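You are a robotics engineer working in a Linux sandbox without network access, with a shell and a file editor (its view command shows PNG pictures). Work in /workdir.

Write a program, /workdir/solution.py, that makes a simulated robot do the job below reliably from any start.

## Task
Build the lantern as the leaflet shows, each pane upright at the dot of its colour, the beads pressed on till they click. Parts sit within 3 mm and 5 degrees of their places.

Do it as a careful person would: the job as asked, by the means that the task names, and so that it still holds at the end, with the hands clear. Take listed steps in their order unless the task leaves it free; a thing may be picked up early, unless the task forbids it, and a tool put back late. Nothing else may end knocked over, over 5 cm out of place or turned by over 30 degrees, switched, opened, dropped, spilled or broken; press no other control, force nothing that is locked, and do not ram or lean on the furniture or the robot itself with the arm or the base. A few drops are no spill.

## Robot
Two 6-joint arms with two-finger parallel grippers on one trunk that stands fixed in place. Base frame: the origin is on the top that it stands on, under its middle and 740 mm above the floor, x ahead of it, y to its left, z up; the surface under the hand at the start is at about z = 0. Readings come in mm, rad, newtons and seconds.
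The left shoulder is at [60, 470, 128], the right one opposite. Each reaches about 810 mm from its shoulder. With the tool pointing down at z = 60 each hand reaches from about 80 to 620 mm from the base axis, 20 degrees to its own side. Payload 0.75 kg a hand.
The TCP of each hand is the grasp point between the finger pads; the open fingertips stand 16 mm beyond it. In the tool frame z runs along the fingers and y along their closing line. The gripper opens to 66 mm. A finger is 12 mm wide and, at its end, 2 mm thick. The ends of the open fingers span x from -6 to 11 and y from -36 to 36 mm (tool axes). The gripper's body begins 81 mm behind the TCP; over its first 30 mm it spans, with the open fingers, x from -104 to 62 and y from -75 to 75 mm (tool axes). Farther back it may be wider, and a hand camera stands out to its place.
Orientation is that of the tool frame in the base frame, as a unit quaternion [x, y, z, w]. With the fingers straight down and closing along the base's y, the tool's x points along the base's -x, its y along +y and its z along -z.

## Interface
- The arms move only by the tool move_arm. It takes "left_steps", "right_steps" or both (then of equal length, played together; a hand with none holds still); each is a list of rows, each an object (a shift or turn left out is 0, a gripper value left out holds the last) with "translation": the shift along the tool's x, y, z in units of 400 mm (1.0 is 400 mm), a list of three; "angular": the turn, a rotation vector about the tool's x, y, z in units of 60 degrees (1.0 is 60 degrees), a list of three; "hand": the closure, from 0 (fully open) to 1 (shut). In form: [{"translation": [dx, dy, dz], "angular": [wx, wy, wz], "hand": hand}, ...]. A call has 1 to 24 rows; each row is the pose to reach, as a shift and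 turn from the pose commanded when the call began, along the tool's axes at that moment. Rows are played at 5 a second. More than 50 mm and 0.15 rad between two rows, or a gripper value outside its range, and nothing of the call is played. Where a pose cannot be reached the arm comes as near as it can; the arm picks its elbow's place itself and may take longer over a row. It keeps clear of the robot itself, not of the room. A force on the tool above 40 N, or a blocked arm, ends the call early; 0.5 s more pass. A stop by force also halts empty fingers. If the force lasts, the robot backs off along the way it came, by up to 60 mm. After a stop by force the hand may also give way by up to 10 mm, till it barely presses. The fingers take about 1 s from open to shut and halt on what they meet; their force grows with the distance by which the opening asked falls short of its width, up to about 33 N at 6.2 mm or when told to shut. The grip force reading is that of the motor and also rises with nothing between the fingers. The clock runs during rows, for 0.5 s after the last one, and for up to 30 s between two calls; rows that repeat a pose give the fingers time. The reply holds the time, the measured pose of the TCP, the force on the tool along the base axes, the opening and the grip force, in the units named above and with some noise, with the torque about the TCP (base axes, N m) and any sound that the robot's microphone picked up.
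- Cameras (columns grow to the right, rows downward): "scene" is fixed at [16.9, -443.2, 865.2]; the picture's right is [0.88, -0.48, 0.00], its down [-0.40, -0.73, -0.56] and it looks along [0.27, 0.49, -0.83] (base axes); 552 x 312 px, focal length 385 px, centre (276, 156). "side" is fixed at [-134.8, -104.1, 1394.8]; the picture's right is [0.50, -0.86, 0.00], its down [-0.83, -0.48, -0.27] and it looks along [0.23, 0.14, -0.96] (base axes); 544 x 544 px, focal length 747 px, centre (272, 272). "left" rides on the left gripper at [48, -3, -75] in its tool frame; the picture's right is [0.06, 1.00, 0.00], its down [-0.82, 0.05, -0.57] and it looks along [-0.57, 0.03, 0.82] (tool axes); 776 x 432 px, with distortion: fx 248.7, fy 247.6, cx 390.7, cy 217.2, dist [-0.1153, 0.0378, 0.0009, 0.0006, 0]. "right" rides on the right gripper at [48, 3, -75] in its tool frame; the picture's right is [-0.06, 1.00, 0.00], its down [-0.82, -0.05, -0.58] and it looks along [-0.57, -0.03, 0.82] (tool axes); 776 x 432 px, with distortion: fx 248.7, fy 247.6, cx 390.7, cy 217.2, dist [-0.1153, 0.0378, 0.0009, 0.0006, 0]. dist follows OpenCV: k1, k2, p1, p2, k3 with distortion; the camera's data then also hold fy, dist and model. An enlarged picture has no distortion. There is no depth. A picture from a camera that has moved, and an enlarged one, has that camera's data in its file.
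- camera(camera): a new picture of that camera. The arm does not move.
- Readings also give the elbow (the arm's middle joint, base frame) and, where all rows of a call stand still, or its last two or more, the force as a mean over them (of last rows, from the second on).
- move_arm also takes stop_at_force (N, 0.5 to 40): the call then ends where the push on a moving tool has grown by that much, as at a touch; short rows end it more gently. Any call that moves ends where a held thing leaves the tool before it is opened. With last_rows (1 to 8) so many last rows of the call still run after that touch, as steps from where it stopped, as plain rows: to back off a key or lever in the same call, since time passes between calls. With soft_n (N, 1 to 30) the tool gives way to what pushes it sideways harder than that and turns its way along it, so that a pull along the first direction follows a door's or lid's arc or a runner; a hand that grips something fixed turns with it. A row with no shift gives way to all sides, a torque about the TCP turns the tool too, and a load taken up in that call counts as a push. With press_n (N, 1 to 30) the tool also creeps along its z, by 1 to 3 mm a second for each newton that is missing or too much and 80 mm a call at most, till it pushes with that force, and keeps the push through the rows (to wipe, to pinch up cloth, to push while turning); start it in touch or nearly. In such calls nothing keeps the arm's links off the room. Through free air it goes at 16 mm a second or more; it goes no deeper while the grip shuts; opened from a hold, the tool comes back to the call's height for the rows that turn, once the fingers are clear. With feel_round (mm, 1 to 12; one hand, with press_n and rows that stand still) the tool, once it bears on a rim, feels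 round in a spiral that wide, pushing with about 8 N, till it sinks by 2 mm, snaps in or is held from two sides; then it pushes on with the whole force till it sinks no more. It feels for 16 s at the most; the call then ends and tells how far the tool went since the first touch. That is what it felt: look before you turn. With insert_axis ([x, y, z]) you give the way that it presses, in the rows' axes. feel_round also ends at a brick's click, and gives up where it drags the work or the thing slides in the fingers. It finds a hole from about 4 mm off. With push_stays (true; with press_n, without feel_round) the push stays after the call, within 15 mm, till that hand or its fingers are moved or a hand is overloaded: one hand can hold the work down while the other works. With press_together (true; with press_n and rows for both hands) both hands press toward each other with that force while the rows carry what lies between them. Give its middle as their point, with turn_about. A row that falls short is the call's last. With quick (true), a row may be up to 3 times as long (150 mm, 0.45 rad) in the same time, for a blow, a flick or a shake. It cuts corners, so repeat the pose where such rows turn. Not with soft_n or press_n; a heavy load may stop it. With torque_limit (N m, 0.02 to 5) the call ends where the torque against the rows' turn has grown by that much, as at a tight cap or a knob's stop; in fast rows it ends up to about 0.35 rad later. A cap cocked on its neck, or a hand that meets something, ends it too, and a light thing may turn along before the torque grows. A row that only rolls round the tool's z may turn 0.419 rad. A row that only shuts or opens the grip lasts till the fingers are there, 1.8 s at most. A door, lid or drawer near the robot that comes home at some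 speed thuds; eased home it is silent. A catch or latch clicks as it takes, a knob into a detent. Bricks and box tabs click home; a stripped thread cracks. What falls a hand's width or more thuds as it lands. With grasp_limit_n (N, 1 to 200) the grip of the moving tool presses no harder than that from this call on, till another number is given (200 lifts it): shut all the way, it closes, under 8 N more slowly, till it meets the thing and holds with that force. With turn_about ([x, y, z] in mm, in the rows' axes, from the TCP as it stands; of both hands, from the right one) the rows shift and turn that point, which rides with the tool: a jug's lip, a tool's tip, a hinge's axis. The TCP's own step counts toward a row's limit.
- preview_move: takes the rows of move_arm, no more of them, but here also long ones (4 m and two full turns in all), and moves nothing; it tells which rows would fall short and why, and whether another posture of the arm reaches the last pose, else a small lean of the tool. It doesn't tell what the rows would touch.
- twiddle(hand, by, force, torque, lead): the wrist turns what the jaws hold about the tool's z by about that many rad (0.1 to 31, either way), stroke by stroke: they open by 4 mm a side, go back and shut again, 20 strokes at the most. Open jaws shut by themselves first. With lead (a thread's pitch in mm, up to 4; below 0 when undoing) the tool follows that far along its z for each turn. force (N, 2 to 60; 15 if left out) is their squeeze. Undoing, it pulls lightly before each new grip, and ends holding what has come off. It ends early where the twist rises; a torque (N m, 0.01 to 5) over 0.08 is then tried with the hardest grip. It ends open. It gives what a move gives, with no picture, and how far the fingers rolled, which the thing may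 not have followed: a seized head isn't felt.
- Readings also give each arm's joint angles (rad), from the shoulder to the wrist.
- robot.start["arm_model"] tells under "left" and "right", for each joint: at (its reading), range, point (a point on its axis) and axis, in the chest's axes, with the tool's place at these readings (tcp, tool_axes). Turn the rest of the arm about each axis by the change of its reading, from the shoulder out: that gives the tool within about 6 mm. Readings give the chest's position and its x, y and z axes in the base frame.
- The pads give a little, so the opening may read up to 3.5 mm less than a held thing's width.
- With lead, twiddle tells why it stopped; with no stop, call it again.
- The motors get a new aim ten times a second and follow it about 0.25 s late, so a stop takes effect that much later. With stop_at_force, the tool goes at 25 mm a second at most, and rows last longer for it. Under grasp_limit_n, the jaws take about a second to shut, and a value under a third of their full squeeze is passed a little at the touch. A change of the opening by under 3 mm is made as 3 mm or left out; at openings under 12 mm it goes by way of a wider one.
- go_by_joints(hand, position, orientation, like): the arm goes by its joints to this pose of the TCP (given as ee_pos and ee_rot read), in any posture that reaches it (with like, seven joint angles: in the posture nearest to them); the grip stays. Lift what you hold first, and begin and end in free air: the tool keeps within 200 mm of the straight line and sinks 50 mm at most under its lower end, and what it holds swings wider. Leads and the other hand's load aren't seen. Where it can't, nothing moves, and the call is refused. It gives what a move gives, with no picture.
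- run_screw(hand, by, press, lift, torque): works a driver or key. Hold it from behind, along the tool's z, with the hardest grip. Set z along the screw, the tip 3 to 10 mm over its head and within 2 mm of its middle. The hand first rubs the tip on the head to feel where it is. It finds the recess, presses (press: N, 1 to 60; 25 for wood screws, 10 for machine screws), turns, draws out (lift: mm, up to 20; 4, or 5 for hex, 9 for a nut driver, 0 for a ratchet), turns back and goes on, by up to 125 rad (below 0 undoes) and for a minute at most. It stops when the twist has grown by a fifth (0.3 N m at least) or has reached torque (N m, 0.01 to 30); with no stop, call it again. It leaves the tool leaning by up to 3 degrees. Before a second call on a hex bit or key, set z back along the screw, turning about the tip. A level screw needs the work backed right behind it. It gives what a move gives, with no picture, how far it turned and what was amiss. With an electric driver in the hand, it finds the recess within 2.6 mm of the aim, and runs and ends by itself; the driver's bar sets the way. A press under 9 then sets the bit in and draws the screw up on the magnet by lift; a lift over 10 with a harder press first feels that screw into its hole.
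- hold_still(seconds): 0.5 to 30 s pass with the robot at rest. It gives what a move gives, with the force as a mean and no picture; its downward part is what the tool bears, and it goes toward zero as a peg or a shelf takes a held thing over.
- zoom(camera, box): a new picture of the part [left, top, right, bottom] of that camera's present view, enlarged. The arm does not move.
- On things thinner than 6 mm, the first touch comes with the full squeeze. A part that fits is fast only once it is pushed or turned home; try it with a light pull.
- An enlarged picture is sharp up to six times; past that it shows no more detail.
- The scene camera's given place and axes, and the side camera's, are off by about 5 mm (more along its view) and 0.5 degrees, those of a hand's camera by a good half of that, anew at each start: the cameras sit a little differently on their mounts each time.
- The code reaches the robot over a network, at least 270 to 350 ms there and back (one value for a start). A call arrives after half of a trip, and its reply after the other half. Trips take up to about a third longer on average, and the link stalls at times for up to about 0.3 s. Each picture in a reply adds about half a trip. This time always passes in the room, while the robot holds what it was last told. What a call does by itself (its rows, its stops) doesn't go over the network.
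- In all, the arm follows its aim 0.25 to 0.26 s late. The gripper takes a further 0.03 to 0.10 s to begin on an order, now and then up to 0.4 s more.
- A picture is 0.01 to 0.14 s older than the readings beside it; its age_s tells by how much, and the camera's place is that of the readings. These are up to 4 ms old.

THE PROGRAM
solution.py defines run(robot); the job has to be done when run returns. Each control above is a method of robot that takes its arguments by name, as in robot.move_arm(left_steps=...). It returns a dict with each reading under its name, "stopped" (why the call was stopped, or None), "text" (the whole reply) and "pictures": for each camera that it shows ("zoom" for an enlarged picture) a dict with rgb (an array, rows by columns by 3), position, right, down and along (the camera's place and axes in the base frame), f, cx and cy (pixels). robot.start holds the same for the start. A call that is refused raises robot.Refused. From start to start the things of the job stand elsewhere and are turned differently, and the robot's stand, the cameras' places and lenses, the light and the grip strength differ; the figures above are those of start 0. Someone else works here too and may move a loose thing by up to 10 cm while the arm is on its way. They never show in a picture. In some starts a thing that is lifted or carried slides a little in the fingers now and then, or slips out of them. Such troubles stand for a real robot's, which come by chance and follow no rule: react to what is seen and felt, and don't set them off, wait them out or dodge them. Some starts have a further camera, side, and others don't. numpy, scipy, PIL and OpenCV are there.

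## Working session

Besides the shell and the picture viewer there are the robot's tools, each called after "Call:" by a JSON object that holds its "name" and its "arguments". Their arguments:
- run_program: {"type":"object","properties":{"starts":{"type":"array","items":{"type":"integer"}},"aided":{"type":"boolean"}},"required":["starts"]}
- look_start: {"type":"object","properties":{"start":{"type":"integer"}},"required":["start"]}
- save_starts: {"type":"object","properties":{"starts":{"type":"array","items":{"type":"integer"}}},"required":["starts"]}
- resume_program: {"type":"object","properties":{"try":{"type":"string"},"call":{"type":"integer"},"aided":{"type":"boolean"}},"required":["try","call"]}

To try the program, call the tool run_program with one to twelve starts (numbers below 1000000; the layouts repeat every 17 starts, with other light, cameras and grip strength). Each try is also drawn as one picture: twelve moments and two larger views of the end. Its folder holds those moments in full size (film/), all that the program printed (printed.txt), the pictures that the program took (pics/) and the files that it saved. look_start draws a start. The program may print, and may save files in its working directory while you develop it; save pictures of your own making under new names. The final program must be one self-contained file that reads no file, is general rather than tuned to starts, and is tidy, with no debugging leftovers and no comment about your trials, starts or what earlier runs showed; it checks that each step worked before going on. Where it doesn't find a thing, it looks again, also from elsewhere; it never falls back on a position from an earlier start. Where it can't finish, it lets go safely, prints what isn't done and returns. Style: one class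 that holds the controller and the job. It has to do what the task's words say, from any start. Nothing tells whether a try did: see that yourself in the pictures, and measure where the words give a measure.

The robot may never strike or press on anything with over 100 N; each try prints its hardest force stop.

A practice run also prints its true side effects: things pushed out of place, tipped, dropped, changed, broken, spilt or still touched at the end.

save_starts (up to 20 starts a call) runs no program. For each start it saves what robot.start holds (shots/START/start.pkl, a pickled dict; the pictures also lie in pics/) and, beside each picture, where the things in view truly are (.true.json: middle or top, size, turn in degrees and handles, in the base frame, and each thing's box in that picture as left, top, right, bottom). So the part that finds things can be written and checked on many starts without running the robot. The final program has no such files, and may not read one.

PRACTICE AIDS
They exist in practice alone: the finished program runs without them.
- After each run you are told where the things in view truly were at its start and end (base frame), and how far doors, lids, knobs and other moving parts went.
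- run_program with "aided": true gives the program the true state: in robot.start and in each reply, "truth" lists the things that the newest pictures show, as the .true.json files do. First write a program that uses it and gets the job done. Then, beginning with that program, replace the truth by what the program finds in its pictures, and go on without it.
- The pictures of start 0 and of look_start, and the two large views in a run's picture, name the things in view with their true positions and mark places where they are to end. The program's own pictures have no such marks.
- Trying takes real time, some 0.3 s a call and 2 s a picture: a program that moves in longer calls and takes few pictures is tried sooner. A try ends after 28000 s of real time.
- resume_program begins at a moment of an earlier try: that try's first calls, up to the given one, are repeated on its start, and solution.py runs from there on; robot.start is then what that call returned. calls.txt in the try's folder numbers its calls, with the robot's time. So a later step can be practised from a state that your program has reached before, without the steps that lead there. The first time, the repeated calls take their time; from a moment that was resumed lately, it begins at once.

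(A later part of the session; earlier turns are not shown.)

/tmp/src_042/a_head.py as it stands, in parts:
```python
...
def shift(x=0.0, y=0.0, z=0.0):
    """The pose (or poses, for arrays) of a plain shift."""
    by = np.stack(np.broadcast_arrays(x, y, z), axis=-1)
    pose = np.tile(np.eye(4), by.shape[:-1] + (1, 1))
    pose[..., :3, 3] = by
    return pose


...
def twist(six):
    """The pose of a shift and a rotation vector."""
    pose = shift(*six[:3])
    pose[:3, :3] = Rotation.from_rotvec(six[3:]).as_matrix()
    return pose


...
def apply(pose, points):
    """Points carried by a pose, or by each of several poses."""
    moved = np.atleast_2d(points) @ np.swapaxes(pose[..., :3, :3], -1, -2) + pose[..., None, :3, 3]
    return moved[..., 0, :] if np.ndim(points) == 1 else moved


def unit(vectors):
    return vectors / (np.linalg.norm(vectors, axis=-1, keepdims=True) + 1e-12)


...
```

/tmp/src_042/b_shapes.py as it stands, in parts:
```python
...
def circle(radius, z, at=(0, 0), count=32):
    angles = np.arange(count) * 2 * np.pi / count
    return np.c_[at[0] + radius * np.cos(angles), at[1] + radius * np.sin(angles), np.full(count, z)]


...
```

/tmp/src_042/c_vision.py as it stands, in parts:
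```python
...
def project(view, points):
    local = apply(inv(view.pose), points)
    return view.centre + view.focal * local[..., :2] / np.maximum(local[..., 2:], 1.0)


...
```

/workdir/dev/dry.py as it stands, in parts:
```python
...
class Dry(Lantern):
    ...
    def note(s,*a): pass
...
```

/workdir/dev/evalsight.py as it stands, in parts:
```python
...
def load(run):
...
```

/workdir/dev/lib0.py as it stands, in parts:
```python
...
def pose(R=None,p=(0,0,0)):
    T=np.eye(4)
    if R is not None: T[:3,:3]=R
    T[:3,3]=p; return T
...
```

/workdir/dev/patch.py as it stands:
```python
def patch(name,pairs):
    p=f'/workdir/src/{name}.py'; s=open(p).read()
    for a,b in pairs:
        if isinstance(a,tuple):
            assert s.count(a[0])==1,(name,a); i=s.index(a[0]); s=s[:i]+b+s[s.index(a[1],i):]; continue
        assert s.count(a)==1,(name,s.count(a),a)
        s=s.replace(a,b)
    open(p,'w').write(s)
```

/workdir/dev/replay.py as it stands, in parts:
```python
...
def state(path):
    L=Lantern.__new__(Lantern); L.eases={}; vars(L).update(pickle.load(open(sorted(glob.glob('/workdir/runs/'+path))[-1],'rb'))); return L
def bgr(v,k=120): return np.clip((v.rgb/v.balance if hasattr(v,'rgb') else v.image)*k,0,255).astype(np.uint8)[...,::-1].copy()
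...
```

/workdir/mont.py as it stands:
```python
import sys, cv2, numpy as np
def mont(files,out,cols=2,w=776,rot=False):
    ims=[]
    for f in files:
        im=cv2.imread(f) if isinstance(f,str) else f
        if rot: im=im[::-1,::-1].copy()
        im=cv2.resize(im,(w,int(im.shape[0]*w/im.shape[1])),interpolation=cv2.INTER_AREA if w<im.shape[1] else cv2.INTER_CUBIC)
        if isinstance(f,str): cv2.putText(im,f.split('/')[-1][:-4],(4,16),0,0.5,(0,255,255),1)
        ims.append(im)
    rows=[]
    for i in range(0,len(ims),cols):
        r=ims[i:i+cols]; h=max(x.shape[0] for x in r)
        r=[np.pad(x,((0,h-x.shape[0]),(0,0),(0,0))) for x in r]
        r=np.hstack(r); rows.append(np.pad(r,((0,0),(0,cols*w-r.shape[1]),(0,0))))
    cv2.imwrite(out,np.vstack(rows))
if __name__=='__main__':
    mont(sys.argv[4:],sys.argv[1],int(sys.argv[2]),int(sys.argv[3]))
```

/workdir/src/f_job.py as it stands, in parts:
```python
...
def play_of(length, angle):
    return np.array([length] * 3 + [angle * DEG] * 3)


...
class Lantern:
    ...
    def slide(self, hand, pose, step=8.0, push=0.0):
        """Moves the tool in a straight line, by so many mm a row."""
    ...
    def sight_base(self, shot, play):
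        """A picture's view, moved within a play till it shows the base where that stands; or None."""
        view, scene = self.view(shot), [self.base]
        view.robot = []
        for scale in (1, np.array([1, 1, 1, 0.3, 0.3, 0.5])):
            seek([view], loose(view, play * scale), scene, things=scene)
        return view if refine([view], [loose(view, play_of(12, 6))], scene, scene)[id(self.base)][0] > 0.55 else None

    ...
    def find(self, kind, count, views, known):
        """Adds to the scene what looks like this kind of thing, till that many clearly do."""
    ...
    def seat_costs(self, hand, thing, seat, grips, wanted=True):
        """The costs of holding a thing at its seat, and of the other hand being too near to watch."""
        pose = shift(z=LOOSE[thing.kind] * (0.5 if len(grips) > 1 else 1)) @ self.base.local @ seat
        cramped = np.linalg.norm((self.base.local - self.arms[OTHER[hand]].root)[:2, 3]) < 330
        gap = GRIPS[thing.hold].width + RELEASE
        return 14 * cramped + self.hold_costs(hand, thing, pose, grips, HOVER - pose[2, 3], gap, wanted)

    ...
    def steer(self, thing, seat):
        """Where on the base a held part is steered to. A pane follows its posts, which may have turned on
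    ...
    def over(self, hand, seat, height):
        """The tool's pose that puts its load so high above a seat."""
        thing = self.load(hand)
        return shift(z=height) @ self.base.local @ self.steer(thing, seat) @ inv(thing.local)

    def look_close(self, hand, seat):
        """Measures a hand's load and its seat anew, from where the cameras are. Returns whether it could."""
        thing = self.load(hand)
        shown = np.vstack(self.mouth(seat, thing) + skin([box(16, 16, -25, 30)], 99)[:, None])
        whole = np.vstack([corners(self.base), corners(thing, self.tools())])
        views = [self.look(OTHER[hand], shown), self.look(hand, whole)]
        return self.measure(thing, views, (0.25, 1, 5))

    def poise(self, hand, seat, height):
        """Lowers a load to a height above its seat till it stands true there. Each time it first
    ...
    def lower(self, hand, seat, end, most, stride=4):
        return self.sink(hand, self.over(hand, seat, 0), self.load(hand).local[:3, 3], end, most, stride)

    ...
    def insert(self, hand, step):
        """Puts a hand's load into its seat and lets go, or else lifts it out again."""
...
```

```bash
cd /workdir && cut -c1-170 runs/044_start68/log.txt | grep -v poise; dev/rs 042_start76 62 0 1
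```

```text
[63 140s] choose light left at (251.5 357.5 0.0|0.0 0.0 0.0) tilt 0
[66 145s] locate light True gain 0.57 li99/174 (253.1 356.8 2.5|0.0 0.0 0.0)
[70 153s] close_on gap 36.2 force 11.6 (-2.0 0.0 23.8|46.2 173.4 -0.1)
[71 155s] CHECKPOINT took_light real 12 cpu 2
[79 176s] measure True part (-0.6 -0.0 0.1|-0.3 -0.1 -0.0) base (0.1 1.1 0.0|0.0 0.0 0.1) wr [ 0.2 -0.4  0. ] S76  ba82/613 li76/294 []
[79 176s] CHECKPOINT lined real 37 cpu 3
[83 185s] measure True part (0.1 -0.1 -0.3|0.0 0.1 0.0) base (-0.0 0.7 0.0|0.0 0.0 0.1) wr [ 0.  -0.3  0.7] S78  ba79/288 li78/171 []
[86 193s]    sink 4.0 0 (-0.4 0.6 5.1|0.3 0.0 0.0) F 2 -2 5
[87 195s]    sink 1.1 0 (0.1 0.8 1.8|0.5 0.1 0.2) F 2 -4 4
[88 197s]    sink -1.5 0 (0.3 0.6 1.0|0.4 -0.0 0.0) F -2 4 5
[91 198s] measure True part (0.0 0.1 0.2|-0.0 -0.0 -0.0) base (0.4 0.3 0.0|0.0 0.0 0.0) wr [-0.1  0.  -0.4] S80  ba85/301 li80/106 []
[91 198s] enter True
[93 202s]    sink -2.1 0 (0.8 0.5 0.4|0.3 -0.1 0.1) F -4 7 3
[96 207s] insert True
[98 207s] measure True part (0.4 0.1 0.5|-0.3 -0.2 -0.0) base (0.5 0.3 0.0|0.0 0.0 0.0) wr  S86  ba84/281 li86/150 []
[98 207s]    check [0.27 0.23 0.51] 0.4 False
[98 207s] check True
[98 207s] CHECKPOINT fit_light real 76 cpu 5
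```

Call:
{"name": "resume_program", "arguments": {"try": "042_start76", "call": 62}}

```text
start 76: the program ran to its end; ended at 358 s after 115 calls; force stops 0; side effects: none; picture: runs/045_start76/film.png
truly, at the start (base frame, mm): lantern base middle [251.0, 19.0, 62.0], turned -88.0 degrees; battery tea light middle [332.0, 171.0, 18.0], turned -59.0 degrees; grooved post middle [436.0, 58.0, 45.0], turned 178.0 degrees; grooved post middle [427.0, 149.0, 45.0], turned 122.0 degrees; grooved post middle [211.0, 319.0, 45.0], turned 41.0 degrees; grooved post middle [379.0, 31.0, 45.0], turned 104.0 degrees; lantern pane middle [417.0, -154.0, 51.0], turned -33.0 degrees; lantern pane middle [361.0, -240.0, 51.0], turned -33.0 degrees; lantern pane middle [443.0, -114.0, 51.0], turned -33.0 degrees; lantern pane middle [388.0, -198.0, 51.0], turned -33.0 degrees; lantern roof middle [319.0, 338.0, 21.0], turned -82.0 degrees; cap bead middle [122.0, -25.0, 9.0], turned -57.0 degrees; cap bead middle [136.0, -123.0, 9.0], turned -90.0 degrees; cap bead middle [280.0, -80.0, 9.0], turned -115.0 degrees; cap bead middle [175.0, -133.0, 9.0], turned -77.0 degrees; slotted block middle [402.0, -176.0, 11.0], turned -123.0 degrees
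truly, at the end (base frame, mm): lantern base middle [251.0, 20.0, 62.0], turned -88.0 degrees; battery tea light middle [250.0, 20.0, 38.0], turned -115.0 degrees; grooved post middle [436.0, 58.0, 45.0], turned 178.0 degrees; grooved post middle [427.0, 149.0, 45.0], turned 122.0 degrees; grooved post middle [211.0, 319.0, 45.0], turned 41.0 degrees; grooved post middle [379.0, 31.0, 45.0], turned 104.0 degrees; lantern pane middle [417.0, -154.0, 51.0], turned -33.0 degrees; lantern pane middle [361.0, -240.0, 51.0], turned -33.0 degrees; lantern pane middle [443.0, -114.0, 51.0], turned -33.0 degrees; lantern pane middle [388.0, -198.0, 51.0], turned -33.0 degrees; lantern roof middle [319.0, 338.0, 21.0], turned -82.0 degrees; cap bead middle [122.0, -25.0, 9.0], turned -57.0 degrees; cap bead middle [136.0, -123.0, 9.0], turned -90.0 degrees; cap bead middle [280.0, -80.0, 9.0], turned -115.0 degrees; cap bead middle [175.0, -133.0, 9.0], turned -77.0 degrees
```

```bash
cd /workdir && cut -c1-170 runs/045_start76/log.txt | grep -v poise; dev/rs 042_start64 63 0 1
```

```text
[62 131s] choose light left at (333.1 169.0 0.0|0.0 0.0 0.0) tilt 0
[66 142s] locate light True gain 0.73 li91/172 (332.7 168.3 2.0|0.0 0.0 0.0)
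[71 151s] close_on gap 36.1 force 11.8 (0.6 0.0 23.2|173.7 -46.3 -0.1)
[72 153s] CHECKPOINT took_light real 18 cpu 2
[83 185s] measure True part (-0.1 -0.4 1.6|0.2 -1.3 -0.0) base (0.0 -0.7 0.0|0.0 0.0 -0.0) wr [ 0.1 -0.1 -0. ] S82  ba78/622 li82/375 []
[83 185s] CHECKPOINT lined real 54 cpu 3
[87 194s] measure True part (0.1 0.0 0.2|-0.0 0.0 0.0) base (-0.1 -0.2 0.0|0.0 0.0 0.2) wr [ 0.2 -0.5 -0.2] S82  ba74/277 li82/223 []
[92 208s]    sink 3.0 0 (-0.1 0.5 4.4|-0.0 0.1 -0.0) F 0 3 4
[93 209s]    sink 0.4 0 (-0.5 0.8 3.0|0.1 0.1 -0.0) F 2 -1 6
[97 212s] measure True part (0.1 0.0 -0.1|0.0 0.0 -0.0) base (-0.0 0.0 0.0|0.0 0.0 -0.0) wr [-0.1 -0.1  0.3] S84  ba76/255 li84/201 []
[99 218s]    sink 3.0 0 (0.3 -0.4 4.6|-0.0 -0.3 0.1) F 0 1 6
[100 220s]    sink 0.6 0 (0.8 0.2 4.0|0.1 -0.3 0.1) F 2 -1 6
[104 223s] measure True part (0.1 -0.0 0.0|-0.0 -0.0 0.0) base (-0.1 0.0 0.0|0.0 0.0 -0.0) wr [0.  0.1 0. ] S78  ba75/381 li78/206 []
[107 231s]    sink 3.6 0 (0.1 0.4 4.6|0.2 -0.1 0.1) F 1 0 6
[108 233s]    sink 0.6 0 (-0.0 0.9 3.7|0.2 -0.1 0.1) F 2 0 7
[112 236s] measure True part (-0.1 0.0 -0.1|-0.0 0.0 -0.0) base (0.1 0.2 0.0|0.0 0.0 0.0) wr [-0.   0.1  0.1] S77  ba75/419 li77/200 []
[117 249s]    sink 2.9 0 (0.5 -0.6 3.9|-0.0 -0.4 0.0) F 2 -1 5
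[118 251s]    sink -0.1 0 (0.4 -0.4 3.6|-0.0 -0.4 0.0) F 1 0 8
[122 254s] measure True part (0.0 0.0 -0.0|0.0 0.0 0.0) base (-0.1 -0.0 0.0|0.0 0.0 -0.0) wr [ 0.  -0.   0.1] S76  ba74/419 li76/201 []
[125 262s]    sink 3.6 0 (0.8 0.3 5.4|0.2 -0.2 -0.1) F 2 0 4
[126 264s]    sink 1.4 0 (1.0 0.8 4.4|0.2 -0.4 -0.2) F 2 0 7
[130 267s] measure True part (0.0 -0.0 0.1|0.0 -0.0 -0.0) base (-0.1 -0.1 0.0|0.0 0.0 -0.0) wr [-0.1 -0.  -0.1] S75  ba74/386 li75/199 []
[133 275s]    sink 3.7 0 (0.1 -0.6 4.7|-0.1 0.1 0.1) F 1 0 5
[134 277s]    sink 0.7 0 (-0.1 -0.5 4.2|-0.1 0.1 0.1) F 2 -1 8
[138 280s] measure True part (-0.0 -0.0 -0.1|-0.0 0.1 -0.0) base (-0.1 0.1 0.0|0.0 0.0 -0.0) wr [-0.   0.2  0.1] S71  ba74/373 li71/197 []
[141 288s]    sink 4.7 0 (-0.3 0.0 5.2|0.2 -0.0 -0.0) F 2 -4 4
[142 290s]    sink 1.2 0 (0.1 0.1 2.5|0.1 -0.1 -0.0) F 3 -5 7
[143 292s]    sink -1.5 0 (0.6 -0.1 1.4|0.1 -0.4 0.1) F 3 -3 7
[146 293s] measure True part (-0.2 -0.0 -0.1|0.0 -0.1 -0.0) base (-0.2 0.1 0.0|0.0 0.0 0.0) wr [-0.1 -0.2 -0. ] S76  ba79/415 li76/198 []
[147 296s] enter False
[149 304s] insert False
[155 314s] measure True part (-0.4 0.0 -0.3|0.3 1.4 0.0) base (0.1 -0.1 0.0|0.0 0.0 -0.1) wr [-0.1  0.3 -0.1] S82  ba79/623 li82/340 []
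[155 314s] CHECKPOINT lined real 200 cpu 9
[159 323s] measure True part (0.1 0.1 0.0|0.0 0.0 -0.0) base (0.1 0.0 0.0|0.0 0.0 0.1) wr [ 0.  -0.4  0. ] S88  ba77/297 li88/241 []
[162 332s]    sink 4.1 0 (-0.8 -0.1 4.1|-0.1 0.2 -0.0) F 2 1 4
[163 333s]    sink 0.1 0 (-0.7 0.2 1.6|-0.1 0.2 -0.0) F 1 0 4
[164 335s]    sink -1.5 0 (-0.3 0.1 1.0|-0.1 0.1 -0.0) F 2 -1 6
[167 336s] measure True part (-0.2 -0.0 -0.1|-0.0 -0.1 0.0) base (-0.1 0.0 0.0|0.0 0.0 0.0) wr [0.  0.  0.1] S79  ba76/284 li79/152 []
[167 336s] enter True
[169 340s]    sink -2.3 0 (-0.1 0.2 0.8|-0.1 -0.2 0.1) F 0 1 8
[172 345s] insert True
[174 345s] measure True part (-0.6 0.3 1.0|0.1 -0.2 0.0) base (-0.3 0.0 0.0|0.0 0.0 -0.1) wr  S93  ba78/326 li93/140 []
[174 345s]    check [-0.69  0.2   1.  ] 0.2 False
[174 345s] check True
[174 345s] CHECKPOINT fit_light real 237 cpu 10
```

```bash
cd /workdir && cat > dev/stat_light.py <<'EOF'
import glob,re,sys
for d in sorted(sum((glob.glob(f'runs/{r}_start*') for r in sys.argv[1:]),[])):
    try: t=open(d+'/log.txt').read()
    except: continue
    t=t[t.find('choose light'):]; e=t.find('CHECKPOINT fit_light'); t=t[:e] if e>0 else t
    tries=[m for m in re.split(r'poise[^\n]*\n(?=[^\n]*sink)',t)[1:]]
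    out=[]
    for m in tries:
        s=re.findall(r'sink \S+ \d+ \((\S+) (\S+) (\S+)\|',m.split('measure')[0])
        out.append('(%s,%s,%s)'%s[-1])
    print(d[5:], 'tilt',re.findall(r'choose.*tilt (\d+)',t),'gap',re.findall(r'close_on gap (\S+)',t),len(tries),' '.join(out)[:200])
EOF
python3 dev/stat_light.py 038 039 042
```

```text
038_start52 tilt ['0', '0'] gap ['35.6', '35.6'] 11 (-0.1,-0.2,3.0) (-0.4,-0.5,3.0) (0.9,0.7,2.8) (-0.4,0.7,2.8) (-0.5,-0.4,2.7) (0.4,-0.1,2.9) (-0.3,-0.4,2.6) (0.9,0.3,2.8) (-0.7,1.0,2.6) (0.2,-0.1,1.5) (-0.8,-1.1,1.2)
038_start53 tilt ['0'] gap ['35.3'] 1 (0.4,0.4,0.7)
038_start54 tilt ['10', '0', '0', '0'] gap ['35.6'] 4 (0.9,0.8,4.3) (0.3,-0.3,5.0) (1.2,-1.0,5.5) (2.4,0.5,6.1)
038_start55 tilt ['0'] gap ['35.5'] 4 (1.0,-1.8,1.6) (0.5,-1.0,1.6) (1.5,-0.6,5.4) (0.2,0.7,1.2)
038_start56 tilt ['0', '0'] gap ['35.7'] 1 (0.1,-0.3,0.8)
038_start58 tilt ['0', '0', '0'] gap ['35.5', '35.5'] 1 (0.7,1.4,-0.2)
038_start60 tilt ['0'] gap ['35.6'] 1 (0.9,0.2,1.1)
038_start61 tilt ['20', '10', '0'] gap ['35.6', '35.6'] 2 (-0.9,-0.3,2.5) (-1.0,-0.9,2.6)
038_start63 tilt ['0'] gap ['35.6'] 1 (0.4,-0.1,1.0)
038_start64 tilt ['50', '50'] gap ['5.5'] 1 (-0.2,0.3,1.5)
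038_start66 tilt ['0'] gap ['35.6'] 1 (-0.3,-1.1,2.0)
038_start67 tilt ['0'] gap ['35.4'] 1 (0.4,-0.8,1.0)
039_start52 tilt ['0'] gap ['35.6'] 2 (-0.1,0.0,2.1) (0.4,-0.5,1.8)
039_start54 tilt ['10', '0'] gap ['35.6', '35.6'] 3 (-0.3,-0.6,6.9) (0.6,0.5,0.6) (0.4,-0.4,1.2)
039_start56 tilt ['0'] gap ['35.8'] 2 (-0.0,0.1,4.3) (-0.3,-0.0,1.9)
039_start60 tilt ['0'] gap ['35.6'] 2 (0.9,0.3,4.6) (0.0,-0.1,1.4)
039_start64 tilt ['50', '50'] gap ['4.8'] 3 (-1.7,-0.1,10.0) (-1.6,0.7,6.1) (1.4,-0.4,9.3)
039_start68 tilt ['0'] gap ['35.5'] 2 (0.4,0.4,1.9) (0.6,0.4,2.2)
039_start72 tilt ['0'] gap ['35.6'] 2 (0.2,0.0,0.8) (0.2,0.1,0.5)
039_start74 tilt ['0'] gap ['35.7'] 1 (1.4,-0.5,2.0)
039_start76 tilt ['0', '0', '0', '0', '0', '0', '0'] gap ['33.8'] 0 
039_start78 tilt ['10', '0', '10', '0'] gap ['35.7', '35.7', '35.4', '35.7'] 15 (0.3,0.0,3.2) (0.2,0.0,3.0) (-0.3,0.1,5.0) (0.1,0.5,3.3) (-0.5,0.4,3.0) (-0.1,-0.4,5.3) (0.7,0.4,2.8) (-0.7,0.6,5.4) (-0.1,0.2,3.5) (-0.5,1.2,5.8) (0.0,-0.3,5.1) (-0.1,0.6,3.4) (-0.9,-0.2,3.4) (0.6,-0
039_start82 tilt ['0', '0'] gap ['35.1', '34.4'] 6 (0.1,-0.1,2.5) (-0.2,-0.5,2.7) (-0.8,-0.3,4.4) (-0.1,-0.4,2.6) (0.5,-0.5,2.2) (-0.7,-0.0,2.4)
039_start84 tilt ['0'] gap ['35.7'] 2 (0.6,0.4,1.0) (0.1,0.3,0.7)
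042_start54 tilt ['10', '0'] gap ['35.3', '35.6'] 12 (-0.4,-0.4,7.2) (0.1,0.1,5.0) (-0.1,0.1,7.3) (-0.8,0.8,6.6) (-0.1,0.4,6.9) (-0.6,1.2,6.3) (0.5,2.0,6.4) (-0.0,0.3,6.8) (-0.3,-0.0,6.9) (0.1,1.7,1.5) (-0.7,0.1,6.8) (-0.8,1.5,2.6)
042_start64 tilt ['50', '50'] gap ['4.4'] 7 (0.6,-0.7,4.9) (0.1,-0.8,3.8) (0.7,-0.6,6.9) (-0.2,-0.8,4.3) (-0.4,-0.5,5.3) (0.4,-1.7,5.4) (-0.2,-1.6,5.7)
042_start68 tilt ['0', '0', '10', '0', '10', '0', '10', '0'] gap ['35.8', '35.8', '35.5', '35.8', '35.5', '35.8', '35.5', '35.8'] 59 (0.3,0.5,3.8) (0.6,1.1,4.3) (-0.3,1.1,4.1) (-0.2,0.5,4.0) (0.0,1.4,5.8) (-0.7,0.8,3.9) (0.7,0.4,4.3) (0.3,0.6,3.9) (-0.1,0.9,4.0) (-0.1,0.6,3.7) (-0.6,-0.3,7.4) (0.1,0.5,4.0) (1.1,0.7,3.7) (-0.5,0.2,7
042_start76 tilt ['0'] gap ['33.8'] 4 (0.5,0.0,4.9) (0.8,-0.1,4.8) (-0.2,0.5,4.9) (-0.2,-0.1,0.8)
042_start86 tilt ['0', '0'] gap ['35.5', '35.3'] 6 (-0.8,0.6,2.3) (-0.1,0.3,2.8) (-0.4,0.0,2.8) (-0.2,0.5,2.6) (0.1,-0.1,2.4) (0.3,-0.4,1.8)
042_start87 tilt ['0'] gap ['35.5'] 3 (1.2,0.2,1.8) (1.4,0.4,1.8) (1.0,0.5,1.6)
042_start89 tilt ['0'] gap ['35.5'] 1 (0.2,-0.8,1.7)
042_start90 tilt ['0'] gap ['35.8'] 3 (0.2,-0.2,4.4) (0.8,-0.3,5.0) (0.2,-0.1,1.5)
042_start92 tilt ['0', '0'] gap ['35.6', '35.6'] 2 (-0.2,-0.2,4.6) (1.4,0.5,0.9)
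042_start94 tilt ['0'] gap ['35.7'] 2 (-0.6,0.1,5.2) (-0.2,0.5,0.7)
042_start95 tilt ['20', '0'] gap ['35.5', '35.5'] 2 (0.3,-0.7,2.2) (0.6,-0.3,1.8)
042_start96 tilt ['0', '0'] gap ['35.7'] 2 (-1.1,-0.3,1.1) (-1.2,0.1,2.2)
```

Call:
{"name": "resume_program", "arguments": {"try": "042_start64", "call": 63}}

```text
start 64: the program ran to its end; ended at 223 s after 39 calls; force stops 0; side effects: none; picture: runs/046_start64/film.png
truly, at the start (base frame, mm): lantern base middle [467.0, -24.0, 62.0], turned -2.0 degrees; battery tea light middle [339.0, 387.0, 18.0], turned -174.0 degrees; grooved post middle [214.0, 211.0, 45.0], turned -10.0 degrees; grooved post middle [312.0, 41.0, 45.0], turned -136.0 degrees; grooved post middle [389.0, 570.0, 45.0], turned -46.0 degrees; grooved post middle [511.0, 383.0, 45.0], turned -6.0 degrees; lantern pane middle [340.0, -138.0, 51.0], turned 2.0 degrees; lantern pane middle [343.0, -241.0, 51.0], turned 2.0 degrees; lantern pane middle [339.0, -91.0, 51.0], turned 2.0 degrees; lantern pane middle [341.0, -191.0, 51.0], turned 2.0 degrees; lantern roof middle [419.0, 234.0, 21.0], turned -91.0 degrees; cap bead middle [128.0, -62.0, 9.0], turned -28.0 degrees; cap bead middle [120.0, -13.0, 9.0], turned -11.0 degrees; cap bead middle [326.0, 124.0, 9.0], turned -81.0 degrees; cap bead middle [212.0, -20.0, 9.0], turned -34.0 degrees; slotted block middle [341.0, -164.0, 11.0], turned -88.0 degrees
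truly, at the end (base frame, mm): lantern base middle [465.0, -17.0, 62.0], turned -1.0 degrees; battery tea light middle [464.0, -17.0, 38.0], turned 170.0 degrees; grooved post middle [214.0, 211.0, 45.0], turned -10.0 degrees; grooved post middle [312.0, 41.0, 45.0], turned -136.0 degrees; grooved post middle [389.0, 570.0, 45.0], turned -46.0 degrees; grooved post middle [511.0, 383.0, 45.0], turned -6.0 degrees; lantern pane middle [340.0, -138.0, 51.0], turned 2.0 degrees; lantern pane middle [343.0, -241.0, 51.0], turned 2.0 degrees; lantern pane middle [339.0, -91.0, 51.0], turned 2.0 degrees; lantern pane middle [341.0, -191.0, 51.0], turned 2.0 degrees; lantern roof middle [419.0, 234.0, 21.0], turned -91.0 degrees; cap bead middle [128.0, -62.0, 9.0], turned -28.0 degrees; cap bead middle [120.0, -13.0, 9.0], turned -11.0 degrees; cap bead middle [326.0, 124.0, 9.0], turned -81.0 degrees; cap bead middle [212.0, -20.0, 9.0], turned -34.0 degrees
```

```bash
cd /workdir && cut -c1-170 runs/046_start64/log.txt | grep -v poise; ls runs/045_start76/*.jpg | head -30; ls runs/045_start76/pics | head -40
```

```text
[63 136s] choose light left at (336.9 390.2 0.0|0.0 0.0 0.0) tilt 50
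[63 136s] choose light left at (336.9 390.2 0.0|0.0 0.0 0.0) tilt 50
[67 149s] locate light True gain 0.65 li92/174 (335.5 389.5 3.1|0.0 0.0 0.0)
[71 157s] close_on gap 5.1 force 13.6 (-23.0 0.0 24.0|-111.5 85.5 -52.3)
[72 160s] CHECKPOINT took_light real 19 cpu 5
[80 178s] measure True part (-1.5 -0.5 -1.2|0.5 -1.7 0.6) base (-0.2 0.0 0.0|0.0 0.0 0.0) wr [-0.1 -0.3  0.2] S79  ba85/502 li79/208 []
[80 178s] CHECKPOINT lined real 42 cpu 6
[84 187s] measure True part (0.1 -0.2 0.0|0.1 0.1 0.1) base (0.2 0.3 0.0|0.0 0.0 -0.0) wr [ 0.4  0.  -0.4] S86  ba78/297 li86/135 []
[87 195s]    sink 3.8 0 (-0.2 -0.5 3.4|-0.2 0.0 -0.1) F -3 3 4
[88 197s]    sink -0.6 0 (0.1 -2.0 2.1|-0.3 -0.3 0.1) F -4 4 5
[91 198s] measure True part (-0.9 -0.8 -1.2|0.6 -0.4 0.7) base (0.0 0.1 0.0|0.0 0.0 -0.0) wr [-0.2 -0.   0. ] S83 0.25:51/1:83 ba83/357 li83/131 []
[91 198s] enter True
[92 201s]    sink -0.5 0 (-0.6 -1.8 2.6|-0.1 -0.4 -0.2) F 0 1 5
[93 202s]    sink 1.1 5 (-0.2 -1.5 2.1|-0.1 -0.2 0.3) F -4 3 7
[95 205s]    sink -1.3 0 (-0.1 -0.9 2.4|-0.1 -0.5 -0.1) F -4 3 4
[98 210s] insert True
[100 210s] measure True part (-0.5 0.5 0.7|0.1 -0.2 -0.0) base (-1.5 5.5 0.0|0.0 0.0 0.1) wr  S84  ba85/354 li84/140 []
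[100 210s]    check [-0.65  0.47  0.68] 0.3 False
[100 210s] check True
[100 210s] CHECKPOINT fit_light real 81 cpu 7
runs/045_start76/v001_locate_light.jpg
runs/045_start76/v002_measure_light.jpg
runs/045_start76/v003_measure_light.jpg
runs/045_start76/v004_measure_light.jpg
runs/045_start76/v005_measure_light.jpg
runs/045_start76/v006_measure_light.jpg
runs/045_start76/v007_measure_light.jpg
runs/045_start76/v008_measure_light.jpg
runs/045_start76/v009_measure_light.jpg
runs/045_start76/v010_measure_light.jpg
runs/045_start76/v011_measure_light.jpg
runs/045_start76/v012_measure_light.jpg
runs/045_start76/v013_measure_light.jpg
runs/045_start76/v014_measure_light.jpg
runs/045_start76/v015_measure_light.jpg
runs/045_start76/v016_measure_light.jpg
runs/045_start76/v017_measure_light.jpg
runs/045_start76/v018_measure_light.jpg
runs/045_start76/v019_measure_light.jpg
runs/045_start76/v020_measure_light.jpg
runs/045_start76/v021_measure_light.jpg
runs/045_start76/v022_measure_light.jpg
runs/045_start76/v023_measure_light.jpg
runs/045_start76/v024_measure_light.jpg
runs/045_start76/v025_measure_light.jpg
runs/045_start76/v026_measure_light.jpg
runs/045_start76/v027_measure_light.jpg
runs/045_start76/v028_measure_light.jpg
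runs/045_start76/v029_measure_light.jpg
086_zoom.json
086_zoom.png
102_zoom.json
102_zoom.png
106_zoom.json
106_zoom.png
107_zoom.json
107_zoom.png
111_zoom.json
111_zoom.png
112_zoom.json
112_zoom.png
122_zoom.json
122_zoom.png
123_zoom.json
123_zoom.png
130_zoom.json
130_zoom.png
131_zoom.json
131_zoom.png
139_zoom.json
139_zoom.png
140_zoom.json
140_zoom.png
150_zoom.json
150_zoom.png
151_zoom.json
151_zoom.png
159_zoom.json
159_zoom.png
160_zoom.json
160_zoom.png
168_zoom.json
168_zoom.png
169_zoom.json
169_zoom.png
177_zoom.json
177_zoom.png
178_zoom.json
178_zoom.png
```

```bash
cd /workdir && P=runs/045_start76/pics; python3 mont.py m1.png 2 776 $P/122_zoom.png $P/123_zoom.png $P/139_zoom.png $P/168_zoom.png && echo ok
```

```text
ok
```

View /workdir/m1.png

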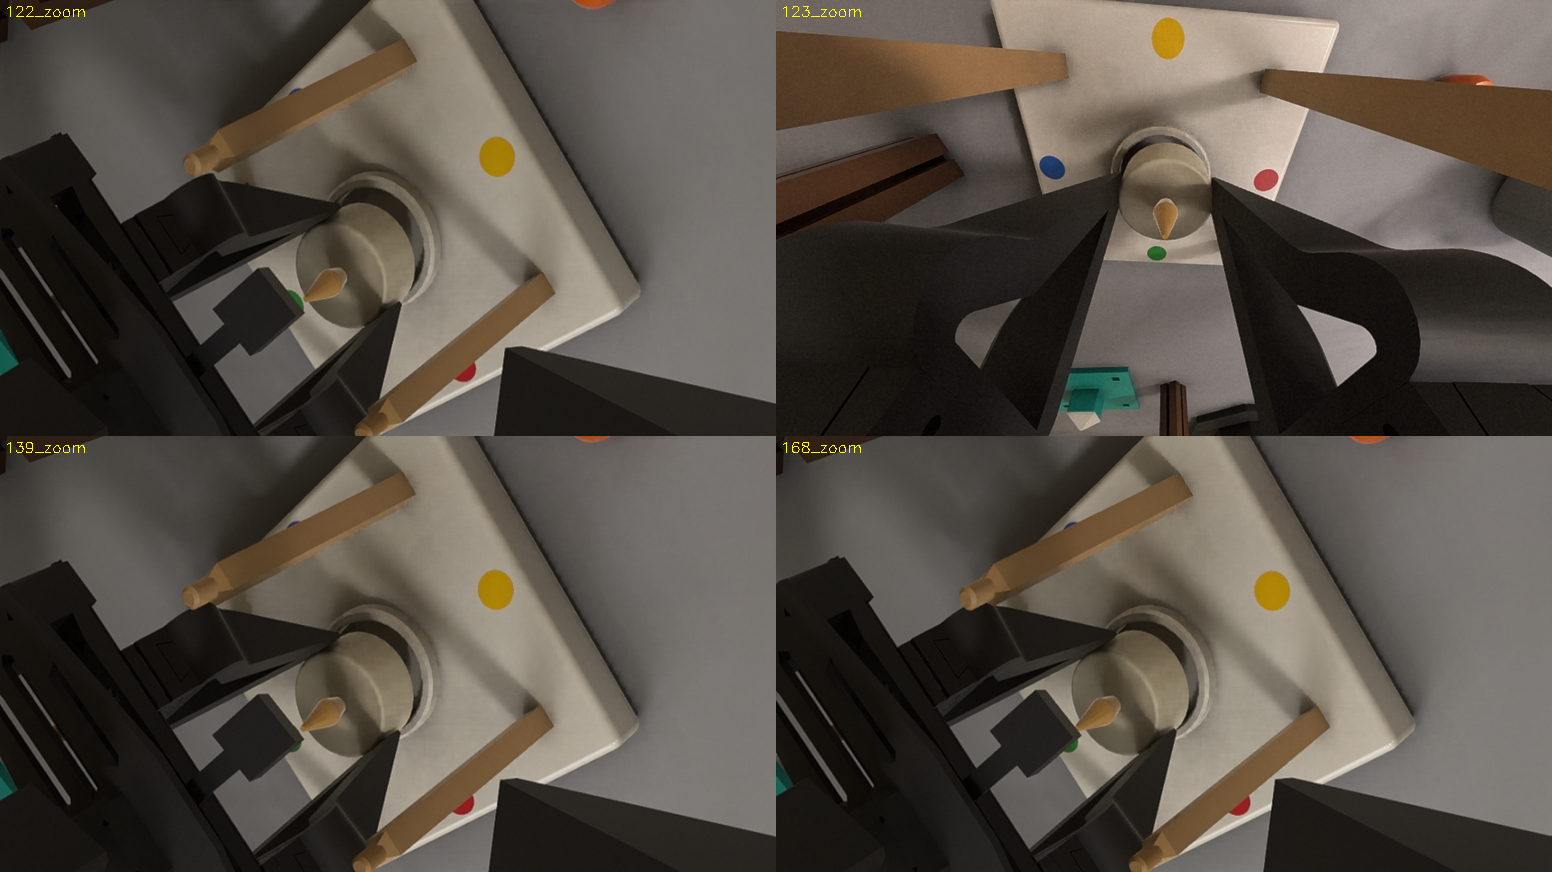

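```bash
cd /workdir && cat dev/replay.py | head -60; cat dev/evalsight.py | head -40; cat dev/evalcal.py | head -60
```

```text
import sys,pickle,glob,time; sys.path[:0]=['/workdir/src','/workdir/dev','/workdir']
import f_job as M
from f_job import *
from mont import mont
from wrap import where
np.set_printoptions(precision=2,suppress=True,linewidth=200)
W=lambda P:where(M,P)
def state(path):
    L=Lantern.__new__(Lantern); L.eases={}; vars(L).update(pickle.load(open(sorted(glob.glob('/workdir/runs/'+path))[-1],'rb'))); return L
def bgr(v,k=120): return np.clip((v.rgb/v.balance if hasattr(v,'rgb') else v.image)*k,0,255).astype(np.uint8)[...,::-1].copy()
def draw(v,things,scene=None,k=120):
    im=bgr(v,k)
    for t in things:
        l=outline(v,t,scene or things,300)
        for (x,y),o in zip(l.pixels,l.outer): cv2.circle(im,(int(x),int(y)),1 if o else 0,(0,255,0) if o else (255,0,255),-1)
    return im
import json,os
def pic(run,n):
    z=[int(l.split()[0]) for l in open(f'/workdir/runs/{run}/calls.txt') if l.strip().endswith('zoom')]
    n=sorted(int(f.split('_')[0]) for f in os.listdir(f'/workdir/runs/{run}/pics') if f.endswith('zoom.json'))[z.index(n)]
    p=json.load(open(f'/workdir/runs/{run}/pics/{n:03d}_zoom.json')); p['rgb']=cv2.imread(f'/workdir/runs/{run}/pics/{n:03d}_zoom.png')[...,::-1].copy(); return p
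def shot(L,run,n,cam,angles=None):
    p=pic(run,n); a={h:arm_angles(L.nominal[h],L.reading(h)) for h in HANDS}; a.update(angles or {})
    a[cam]=arm_angles(L.nominal[cam],camera_pose(p)@inv(L.nominal[cam].camera))
    return SimpleNamespace(camera=cam,picture=p,gaps={h:L.gap(h) for h in HANDS},angles=a)
import sys; sys.path.insert(0,'/workdir/dev')
from replay import *
from fake import Fake
def pics(run):
    for f in sorted(glob.glob(f'/workdir/runs/{run}/pics/*.json')):
        p=json.load(open(f)); p['rgb']=cv2.imread(f[:-4]+'png')[...,::-1].copy(); yield os.path.basename(f)[:-5],p
def load(run):
    S=int(run.split('start')[1]); it=pics(run); start={}
    for _ in range(4):
        n,p=next(it)
        if n.startswith('000'): start[n[4:]]=p
    L=state(f'{run}/ck_*survey*') if glob.glob(f'/workdir/runs/{run}/ck_*survey*') else None
    if L is None:
        F=Fake.__new__(Fake); F.start=pickle.load(open(f'/workdir/shots/{S}/start.pkl','rb')); L=Lantern(F)
    L.arms={h:corrected_arm(L.nominal[h],0*ERROR_PLAY) for h in HANDS}
    park={h:arm_angles(L.arms[h],shift(290,L.arms[h].root[1,3],350)@turn(Y,np.pi)) for h in HANDS}
    shots=[]; hand='left'
    for n,p in pics(run):
        if n.startswith('000'): continue
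        if len(shots) and np.allclose(p['position'],start['scene']['position'],atol=1): break
        k=len(shots); 
        if k==0: shots.append(SimpleNamespace(camera='scene',picture=p,gaps=dict(left=66,right=66),angles=park)); continue
        best=None
        for h in HANDS:
            a=arm_angles(L.nominal[h],camera_pose(p)@inv(L.nominal[h].camera))
            if np.isfinite(a).all():
                c=comfort(L.arms[h],a[None])[0]; 
        h='left' if k<4 else 'right' if k<7 else 'left' if k<17 else 'right'
        shots.append(SimpleNamespace(camera=h,picture=p,gaps=dict(left=66,right=66),angles={**park,h:arm_angles(L.nominal[h],camera_pose(p)@inv(L.nominal[h].camera))}))
        if k==26: break
    return L,shots
def old(L,shot):
    view=L.view(shot); base=L.base; play=play_of(6,3.2)
    for scale in (1, np.array([1, 1, 1, 0.3, 0.3, 0.5])): seek([view], loose(view, play * scale), [base], things=[base])
    return refine([view], [loose(view, 2 * play)], [base], [base])[id(base)][0],view
def new(L,shot):
    view=L.view(shot); base=L.base; play=play_of(6,3.2)
    poses=next(likely_places([view],base.shape,{},[]))@turn(Z,np.arange(4)*QUARTER)
    seen=max(poses,key=lambda p:np.trace(inv(base.local)@p)); view.pose=base.local@inv(seen)@view.pose
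    seek([view],loose(view,play*(1,1,1,.3,.3,2)),[base],things=[base])
import sys; sys.path.insert(0,'/workdir/dev')
from evalsight import *
import re
T=[tuple(eval(m[1])[:2])+(float(m[2]),) for m in re.finditer(r'lantern base (\[.*?\]) \[.*?\] (\S+)',open('/workdir/truth_all.txt').read())]
f=M.solve_errors
def g(*a): r=f(*a); print('   ',len(r[2]),W(r[1]),np.round(np.sort(r[2])[::-1][:5],1),f'med {np.median(r[2]):.2f}'); return r
M.solve_errors=g
for run in sys.argv[1:]:
    L,shots=load(run); was=(W(L.base.local),L.dots) if L.base else ''; L.base=L.find_base(shots[:7]); L.scene=[L.base]
    print(run,'true',T[int(run.split('start')[1])%17],'was',was)
    print('   ',L.calibrate([s for s in shots[7:] if s.picture['f']>300]),L.dots)
```

```bash
cd /workdir && cat > /tmp/ring.py <<'EOF'
import sys; sys.path.insert(0,'/workdir/dev')
from evalsight import *
L0=state('042_start76/ck_*survey*')
L,shots=load('042_start76'); L.arms=L0.arms; L.base=L0.base; L.scene=[L.base]
ims=[]
for s in [s for s in shots[7:] if s.picture['f']>300]:
    v=L.sight_base(s,play_of(2,.5))
    if v is None: continue
    c=project(v,apply(L.base.local,np.array([[0,0,22.]])))[0]; d=apply(inv(v.pose),L.base.local[:3,3])[2]; ppm=v.focal/d
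    el=np.degrees(np.arcsin(-unit(L.base.local[:3,3]-v.pose[:3,3])[2]))
    k=9/ppm; im=cv2.warpAffine(bgr(v,110),np.array([[k,0,250-k*(c[0]-.5)],[0,k,250-k*(c[1]-.5)]]),(500,500),flags=cv2.INTER_CUBIC)
    for r,z,col in ((20,24,(0,0,255)),(23,24,(0,255,0)),(23,20,(255,0,0))):
        for p in project(v,apply(L.base.local,circle(r,z,count=24))): cv2.circle(im,tuple(np.int32(250+k*(p-c))),1,col,-1)
    cv2.putText(im,f'{ppm:.1f} el {el:.0f}',(4,18),0,.6,(0,255,255),2); ims.append((ppm,el,im))
ims.sort(key=lambda t:t[1]); ims=[ims[i][2] for i in (0,1,3,-4,-2,-1)]
cv2.imwrite('/workdir/m1.png',np.vstack([np.hstack(ims[:3]),np.hstack(ims[3:])]))
EOF
python3 /tmp/ring.py && echo ok
```

```text
ok
```

View /workdir/m1.png

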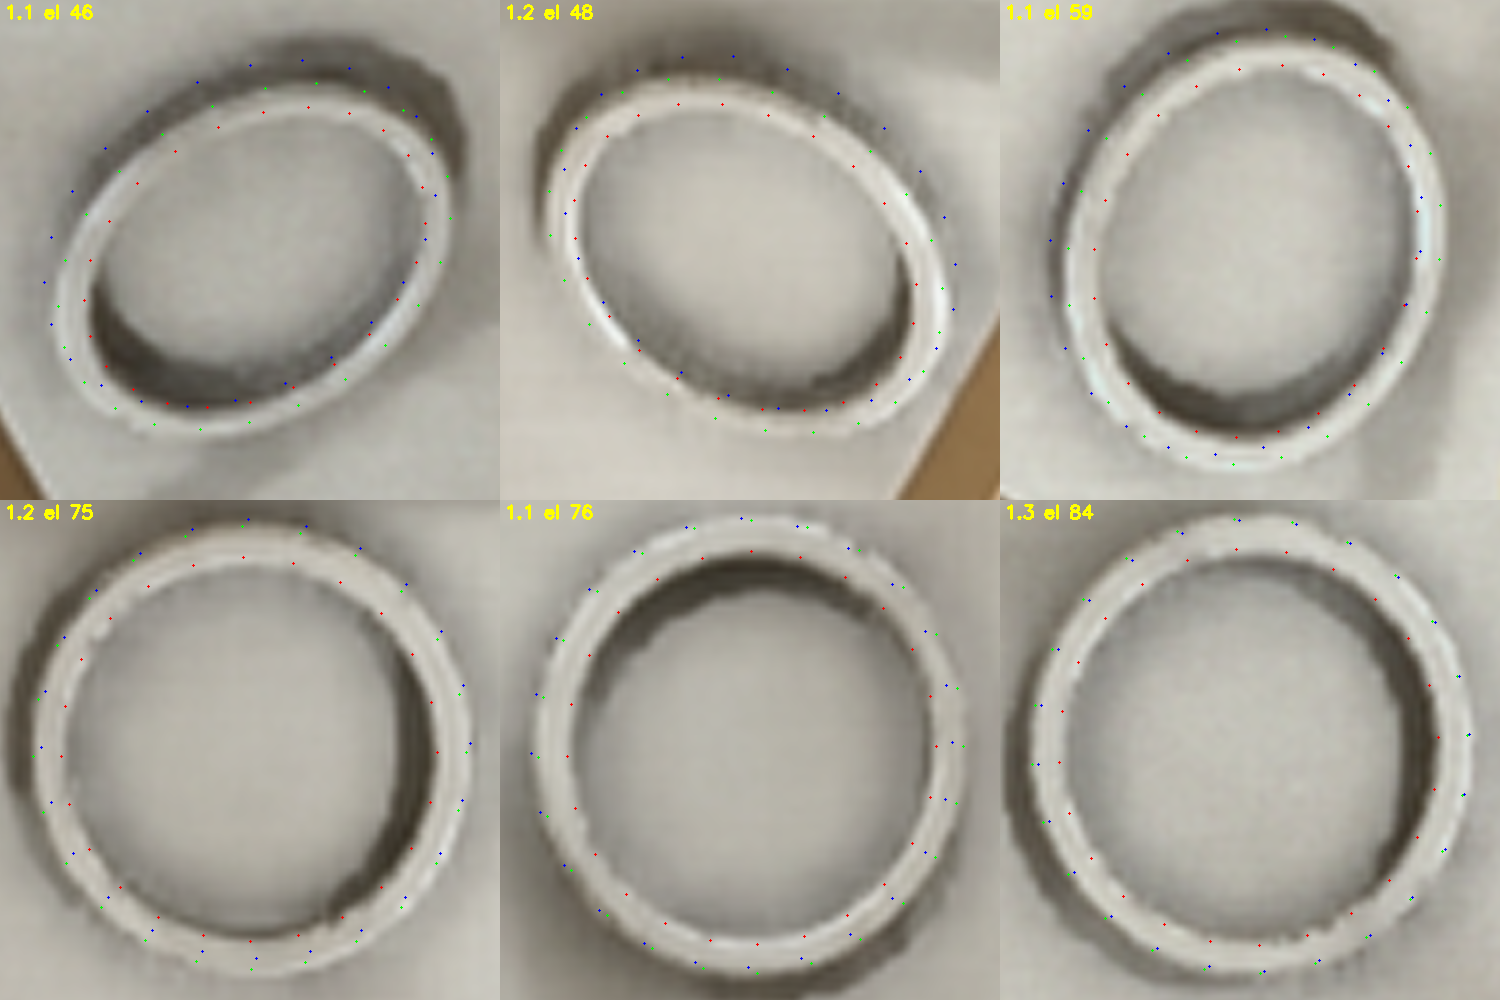

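```bash
cd /workdir && cat > /tmp/p2.py <<'EOF'
import sys; sys.path.insert(0,'/workdir/dev')
from patch import patch
patch('f_job',[
('''    def enter(self, hand, seat):
''','''    def touch(self, hand, seat):
        """Lowers a load a little way into its seat, or onto the rim. Returns the height that it got to."""
        kind = self.load(hand).kind
        if not self.poise(hand, seat, ENTRY[kind] + 2.5):
            return np.inf
        return self.lower(hand, seat, max(ENTRY[kind] - 6.5, 0), TOUCH[kind])

    def tip_in(self, hand, seat):
        """Sets the light on its ring tipped, with its low edge well inside, draws that edge against the
        ring and rights the light there. Returns the height that it got to."""
        thing = self.load(hand)
        axis, grips = unit(thing.local[Y, :3] * (1, 1, 0)), inv(thing.local)[None]
        tip = min((twist(np.r_[0, 0, 0, angle * DEG * axis]) for angle in (7, -7)),
                  key=lambda tip: self.seat_costs(hand, thing, self.steer(thing, seat @ tip), grips)[0, 0])
        downhill = unit(tip[:2, Z])
        against = seat @ shift(*2 * downhill)
        going = (self.touch(hand, seat @ shift(*-1.5 * downhill) @ tip) < 7
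                 and self.slide(hand, self.over(hand, against @ tip, 1), 1)
                 and self.slide(hand, self.over(hand, against, 0), 4))
        self.note(hand, seat, f"tipped {downhill}")
        return self.lower(hand, against, -1, 0) if going else np.inf

    def enter(self, hand, seat):
'''),
('''            if not (self.look_close(hand, seat) and self.poise(hand, aim, entry + 2.5)):
                return False
            height = self.lower(hand, aim, max(entry - 6.5, 0), TOUCH[thing.kind])
            if self.snaps > snaps:
                return True
''','''            if not self.look_close(hand, seat):
                return False
            height = self.tip_in(hand, aim) if thing.kind == "light" else self.touch(hand, aim)
            if self.snaps > snaps or height == np.inf:
                return self.snaps > snaps
'''),
])
EOF
python3 /tmp/p2.py; dev/rs 042_start76 62 0 1; cat runs/0[34][289]_start*/log.txt | grep -B1 -A1 "   check \[" | awk '/measure/{k=$0} /check \[/{print}' | sed 's/.*\] //' | awk '{print int($1)}' | sort -n | uniq -c
```

```text
    559 0
      9 1
      1 2
```

Call:
{"name": "resume_program", "arguments": {"try": "042_start76", "call": 62}}

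```text
start 76: the program ran to its end; ended at 342 s after 86 calls; force stops 0; side effects: none; picture: runs/047_start76/film.png
truly, at the start (base frame, mm): lantern base middle [251.0, 19.0, 62.0], turned -88.0 degrees; battery tea light middle [332.0, 171.0, 18.0], turned -59.0 degrees; grooved post middle [436.0, 58.0, 45.0], turned 178.0 degrees; grooved post middle [427.0, 149.0, 45.0], turned 122.0 degrees; grooved post middle [211.0, 319.0, 45.0], turned 41.0 degrees; grooved post middle [379.0, 31.0, 45.0], turned 104.0 degrees; lantern pane middle [417.0, -154.0, 51.0], turned -33.0 degrees; lantern pane middle [361.0, -240.0, 51.0], turned -33.0 degrees; lantern pane middle [443.0, -114.0, 51.0], turned -33.0 degrees; lantern pane middle [388.0, -198.0, 51.0], turned -33.0 degrees; lantern roof middle [319.0, 338.0, 21.0], turned -82.0 degrees; cap bead middle [122.0, -25.0, 9.0], turned -57.0 degrees; cap bead middle [136.0, -123.0, 9.0], turned -90.0 degrees; cap bead middle [280.0, -80.0, 9.0], turned -115.0 degrees; cap bead middle [175.0, -133.0, 9.0], turned -77.0 degrees; slotted block middle [402.0, -176.0, 11.0], turned -123.0 degrees
truly, at the end (base frame, mm): lantern base middle [251.0, 19.0, 62.0], turned -88.0 degrees; battery tea light middle [252.0, 19.0, 38.0], turned 153.0 degrees; grooved post middle [436.0, 58.0, 45.0], turned 178.0 degrees; grooved post middle [427.0, 149.0, 45.0], turned 122.0 degrees; grooved post middle [211.0, 319.0, 45.0], turned 41.0 degrees; grooved post middle [379.0, 31.0, 45.0], turned 104.0 degrees; lantern pane middle [417.0, -154.0, 51.0], turned -33.0 degrees; lantern pane middle [361.0, -240.0, 51.0], turned -33.0 degrees; lantern pane middle [443.0, -114.0, 51.0], turned -33.0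 degrees; lantern pane middle [388.0, -198.0, 51.0], turned -33.0 degrees; lantern roof middle [319.0, 338.0, 21.0], turned -82.0 degrees; cap bead middle [122.0, -25.0, 9.0], turned -57.0 degrees; cap bead middle [136.0, -123.0, 9.0], turned -90.0 degrees; cap bead middle [280.0, -80.0, 9.0], turned -115.0 degrees; cap bead middle [175.0, -133.0, 9.0], turned -77.0 degrees
Looking again, as the left arm was stopped on its way.
```

```bash
cd /workdir && cut -c1-200 runs/047_start76/log.txt | grep -v "poise\|find"
```

```text
[62 131s] choose light left at (333.1 169.0 0.0|0.0 0.0 0.0) tilt 0
[66 142s] locate light True gain 0.73 li91/172 (332.7 168.3 1.8|0.0 0.0 0.0)
[73 153s] close_on gap 36.1 force 11.8 (-0.4 0.0 25.7|173.7 -46.9 -0.2)
[74 155s] CHECKPOINT took_light real 16 cpu 1
[77 173s]   NOTE move_arm stopped in row 24 (left hand): the held thing left the tool; the commanded pose is now the measured one ['heard: thud', 'stopped in row 24 (left hand): the held thing left th
[77 173s] RAISE in travel RuntimeError('the left arm was stopped on its way')
[77 173s] CHECKPOINT trouble real 32 cpu 2
[99 227s] follow_base (252.5 17.7 0.0|0.0 0.0 1.9)
[99 227s] try_out 0.20 (370.0 27.1 12.0|-18.4 88.6 18.4)
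[99 227s] take_stock True
[99 227s] CHECKPOINT recovered real 72 cpu 7
[99 227s] choose light left at (116.2 35.5 0.0|0.0 0.0 0.0) tilt 0
[104 245s] locate light True gain 0.79 li93/172 (116.6 34.3 2.2|0.0 0.0 0.0)
[108 253s] close_on gap 36.1 force 12.1 (1.3 0.0 23.0|156.0 -89.7 -0.0)
[109 255s] CHECKPOINT took_light real 91 cpu 8
[120 288s] measure True part (-0.9 -0.3 1.2|0.4 -1.6 0.0) base (0.2 -0.5 0.0|0.0 0.0 -0.0) wr [ 0.2 -0.1 -0.1] S82  ba79/688 li82/350 []
[120 288s] CHECKPOINT lined real 127 cpu 9
[124 297s] measure True part (0.3 0.0 0.2|0.0 0.2 0.0) base (-0.6 -0.2 0.0|0.0 0.0 -0.0) wr [ 0.  -0.3 -0.3] S85  ba81/282 li85/185 []
[129 309s]    sink 3.8 0 (0.8 -0.4 4.2|-0.1 -0.1 0.3) F 0 -2 4
[130 311s]    sink 0.2 0 (1.1 -0.3 3.7|-0.2 -0.2 0.3) F 1 1 9
[133 317s]    tipped [-0.5   0.86] (-0.5 2.0 0.8|-0.2 0.0 0.2) F -4 11 0
[134 318s]    sink -2.5 0 (1.1 -0.7 -0.0|-0.2 -0.4 0.1) F 0 2 6
[137 320s] measure True part (-0.4 -0.1 -0.3|0.0 -0.3 -0.0) base (-0.2 0.4 0.0|0.0 0.0 0.1) wr [0.2 0.2 0.7] S81  ba85/418 li81/170 []
[137 320s] enter True
[138 322s]    sink -0.5 0 (0.6 0.9 0.8|0.2 -0.1 -0.0) F -2 7 4
[140 325s]    sink -2.7 0 (0.3 0.8 0.7|0.3 0.0 0.2) F 2 -4 11
[143 331s] insert True
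[145 331s] measure True part (0.3 -0.0 1.1|0.1 0.1 -0.0) base (0.1 0.1 0.0|0.0 0.0 0.0) wr  S92  ba83/359 li92/116 []
[145 331s]    check [ 0.35 -0.09  1.05] 0.2 False
[145 331s] check True
[145 331s] CHECKPOINT fit_light real 169 cpu 10
```

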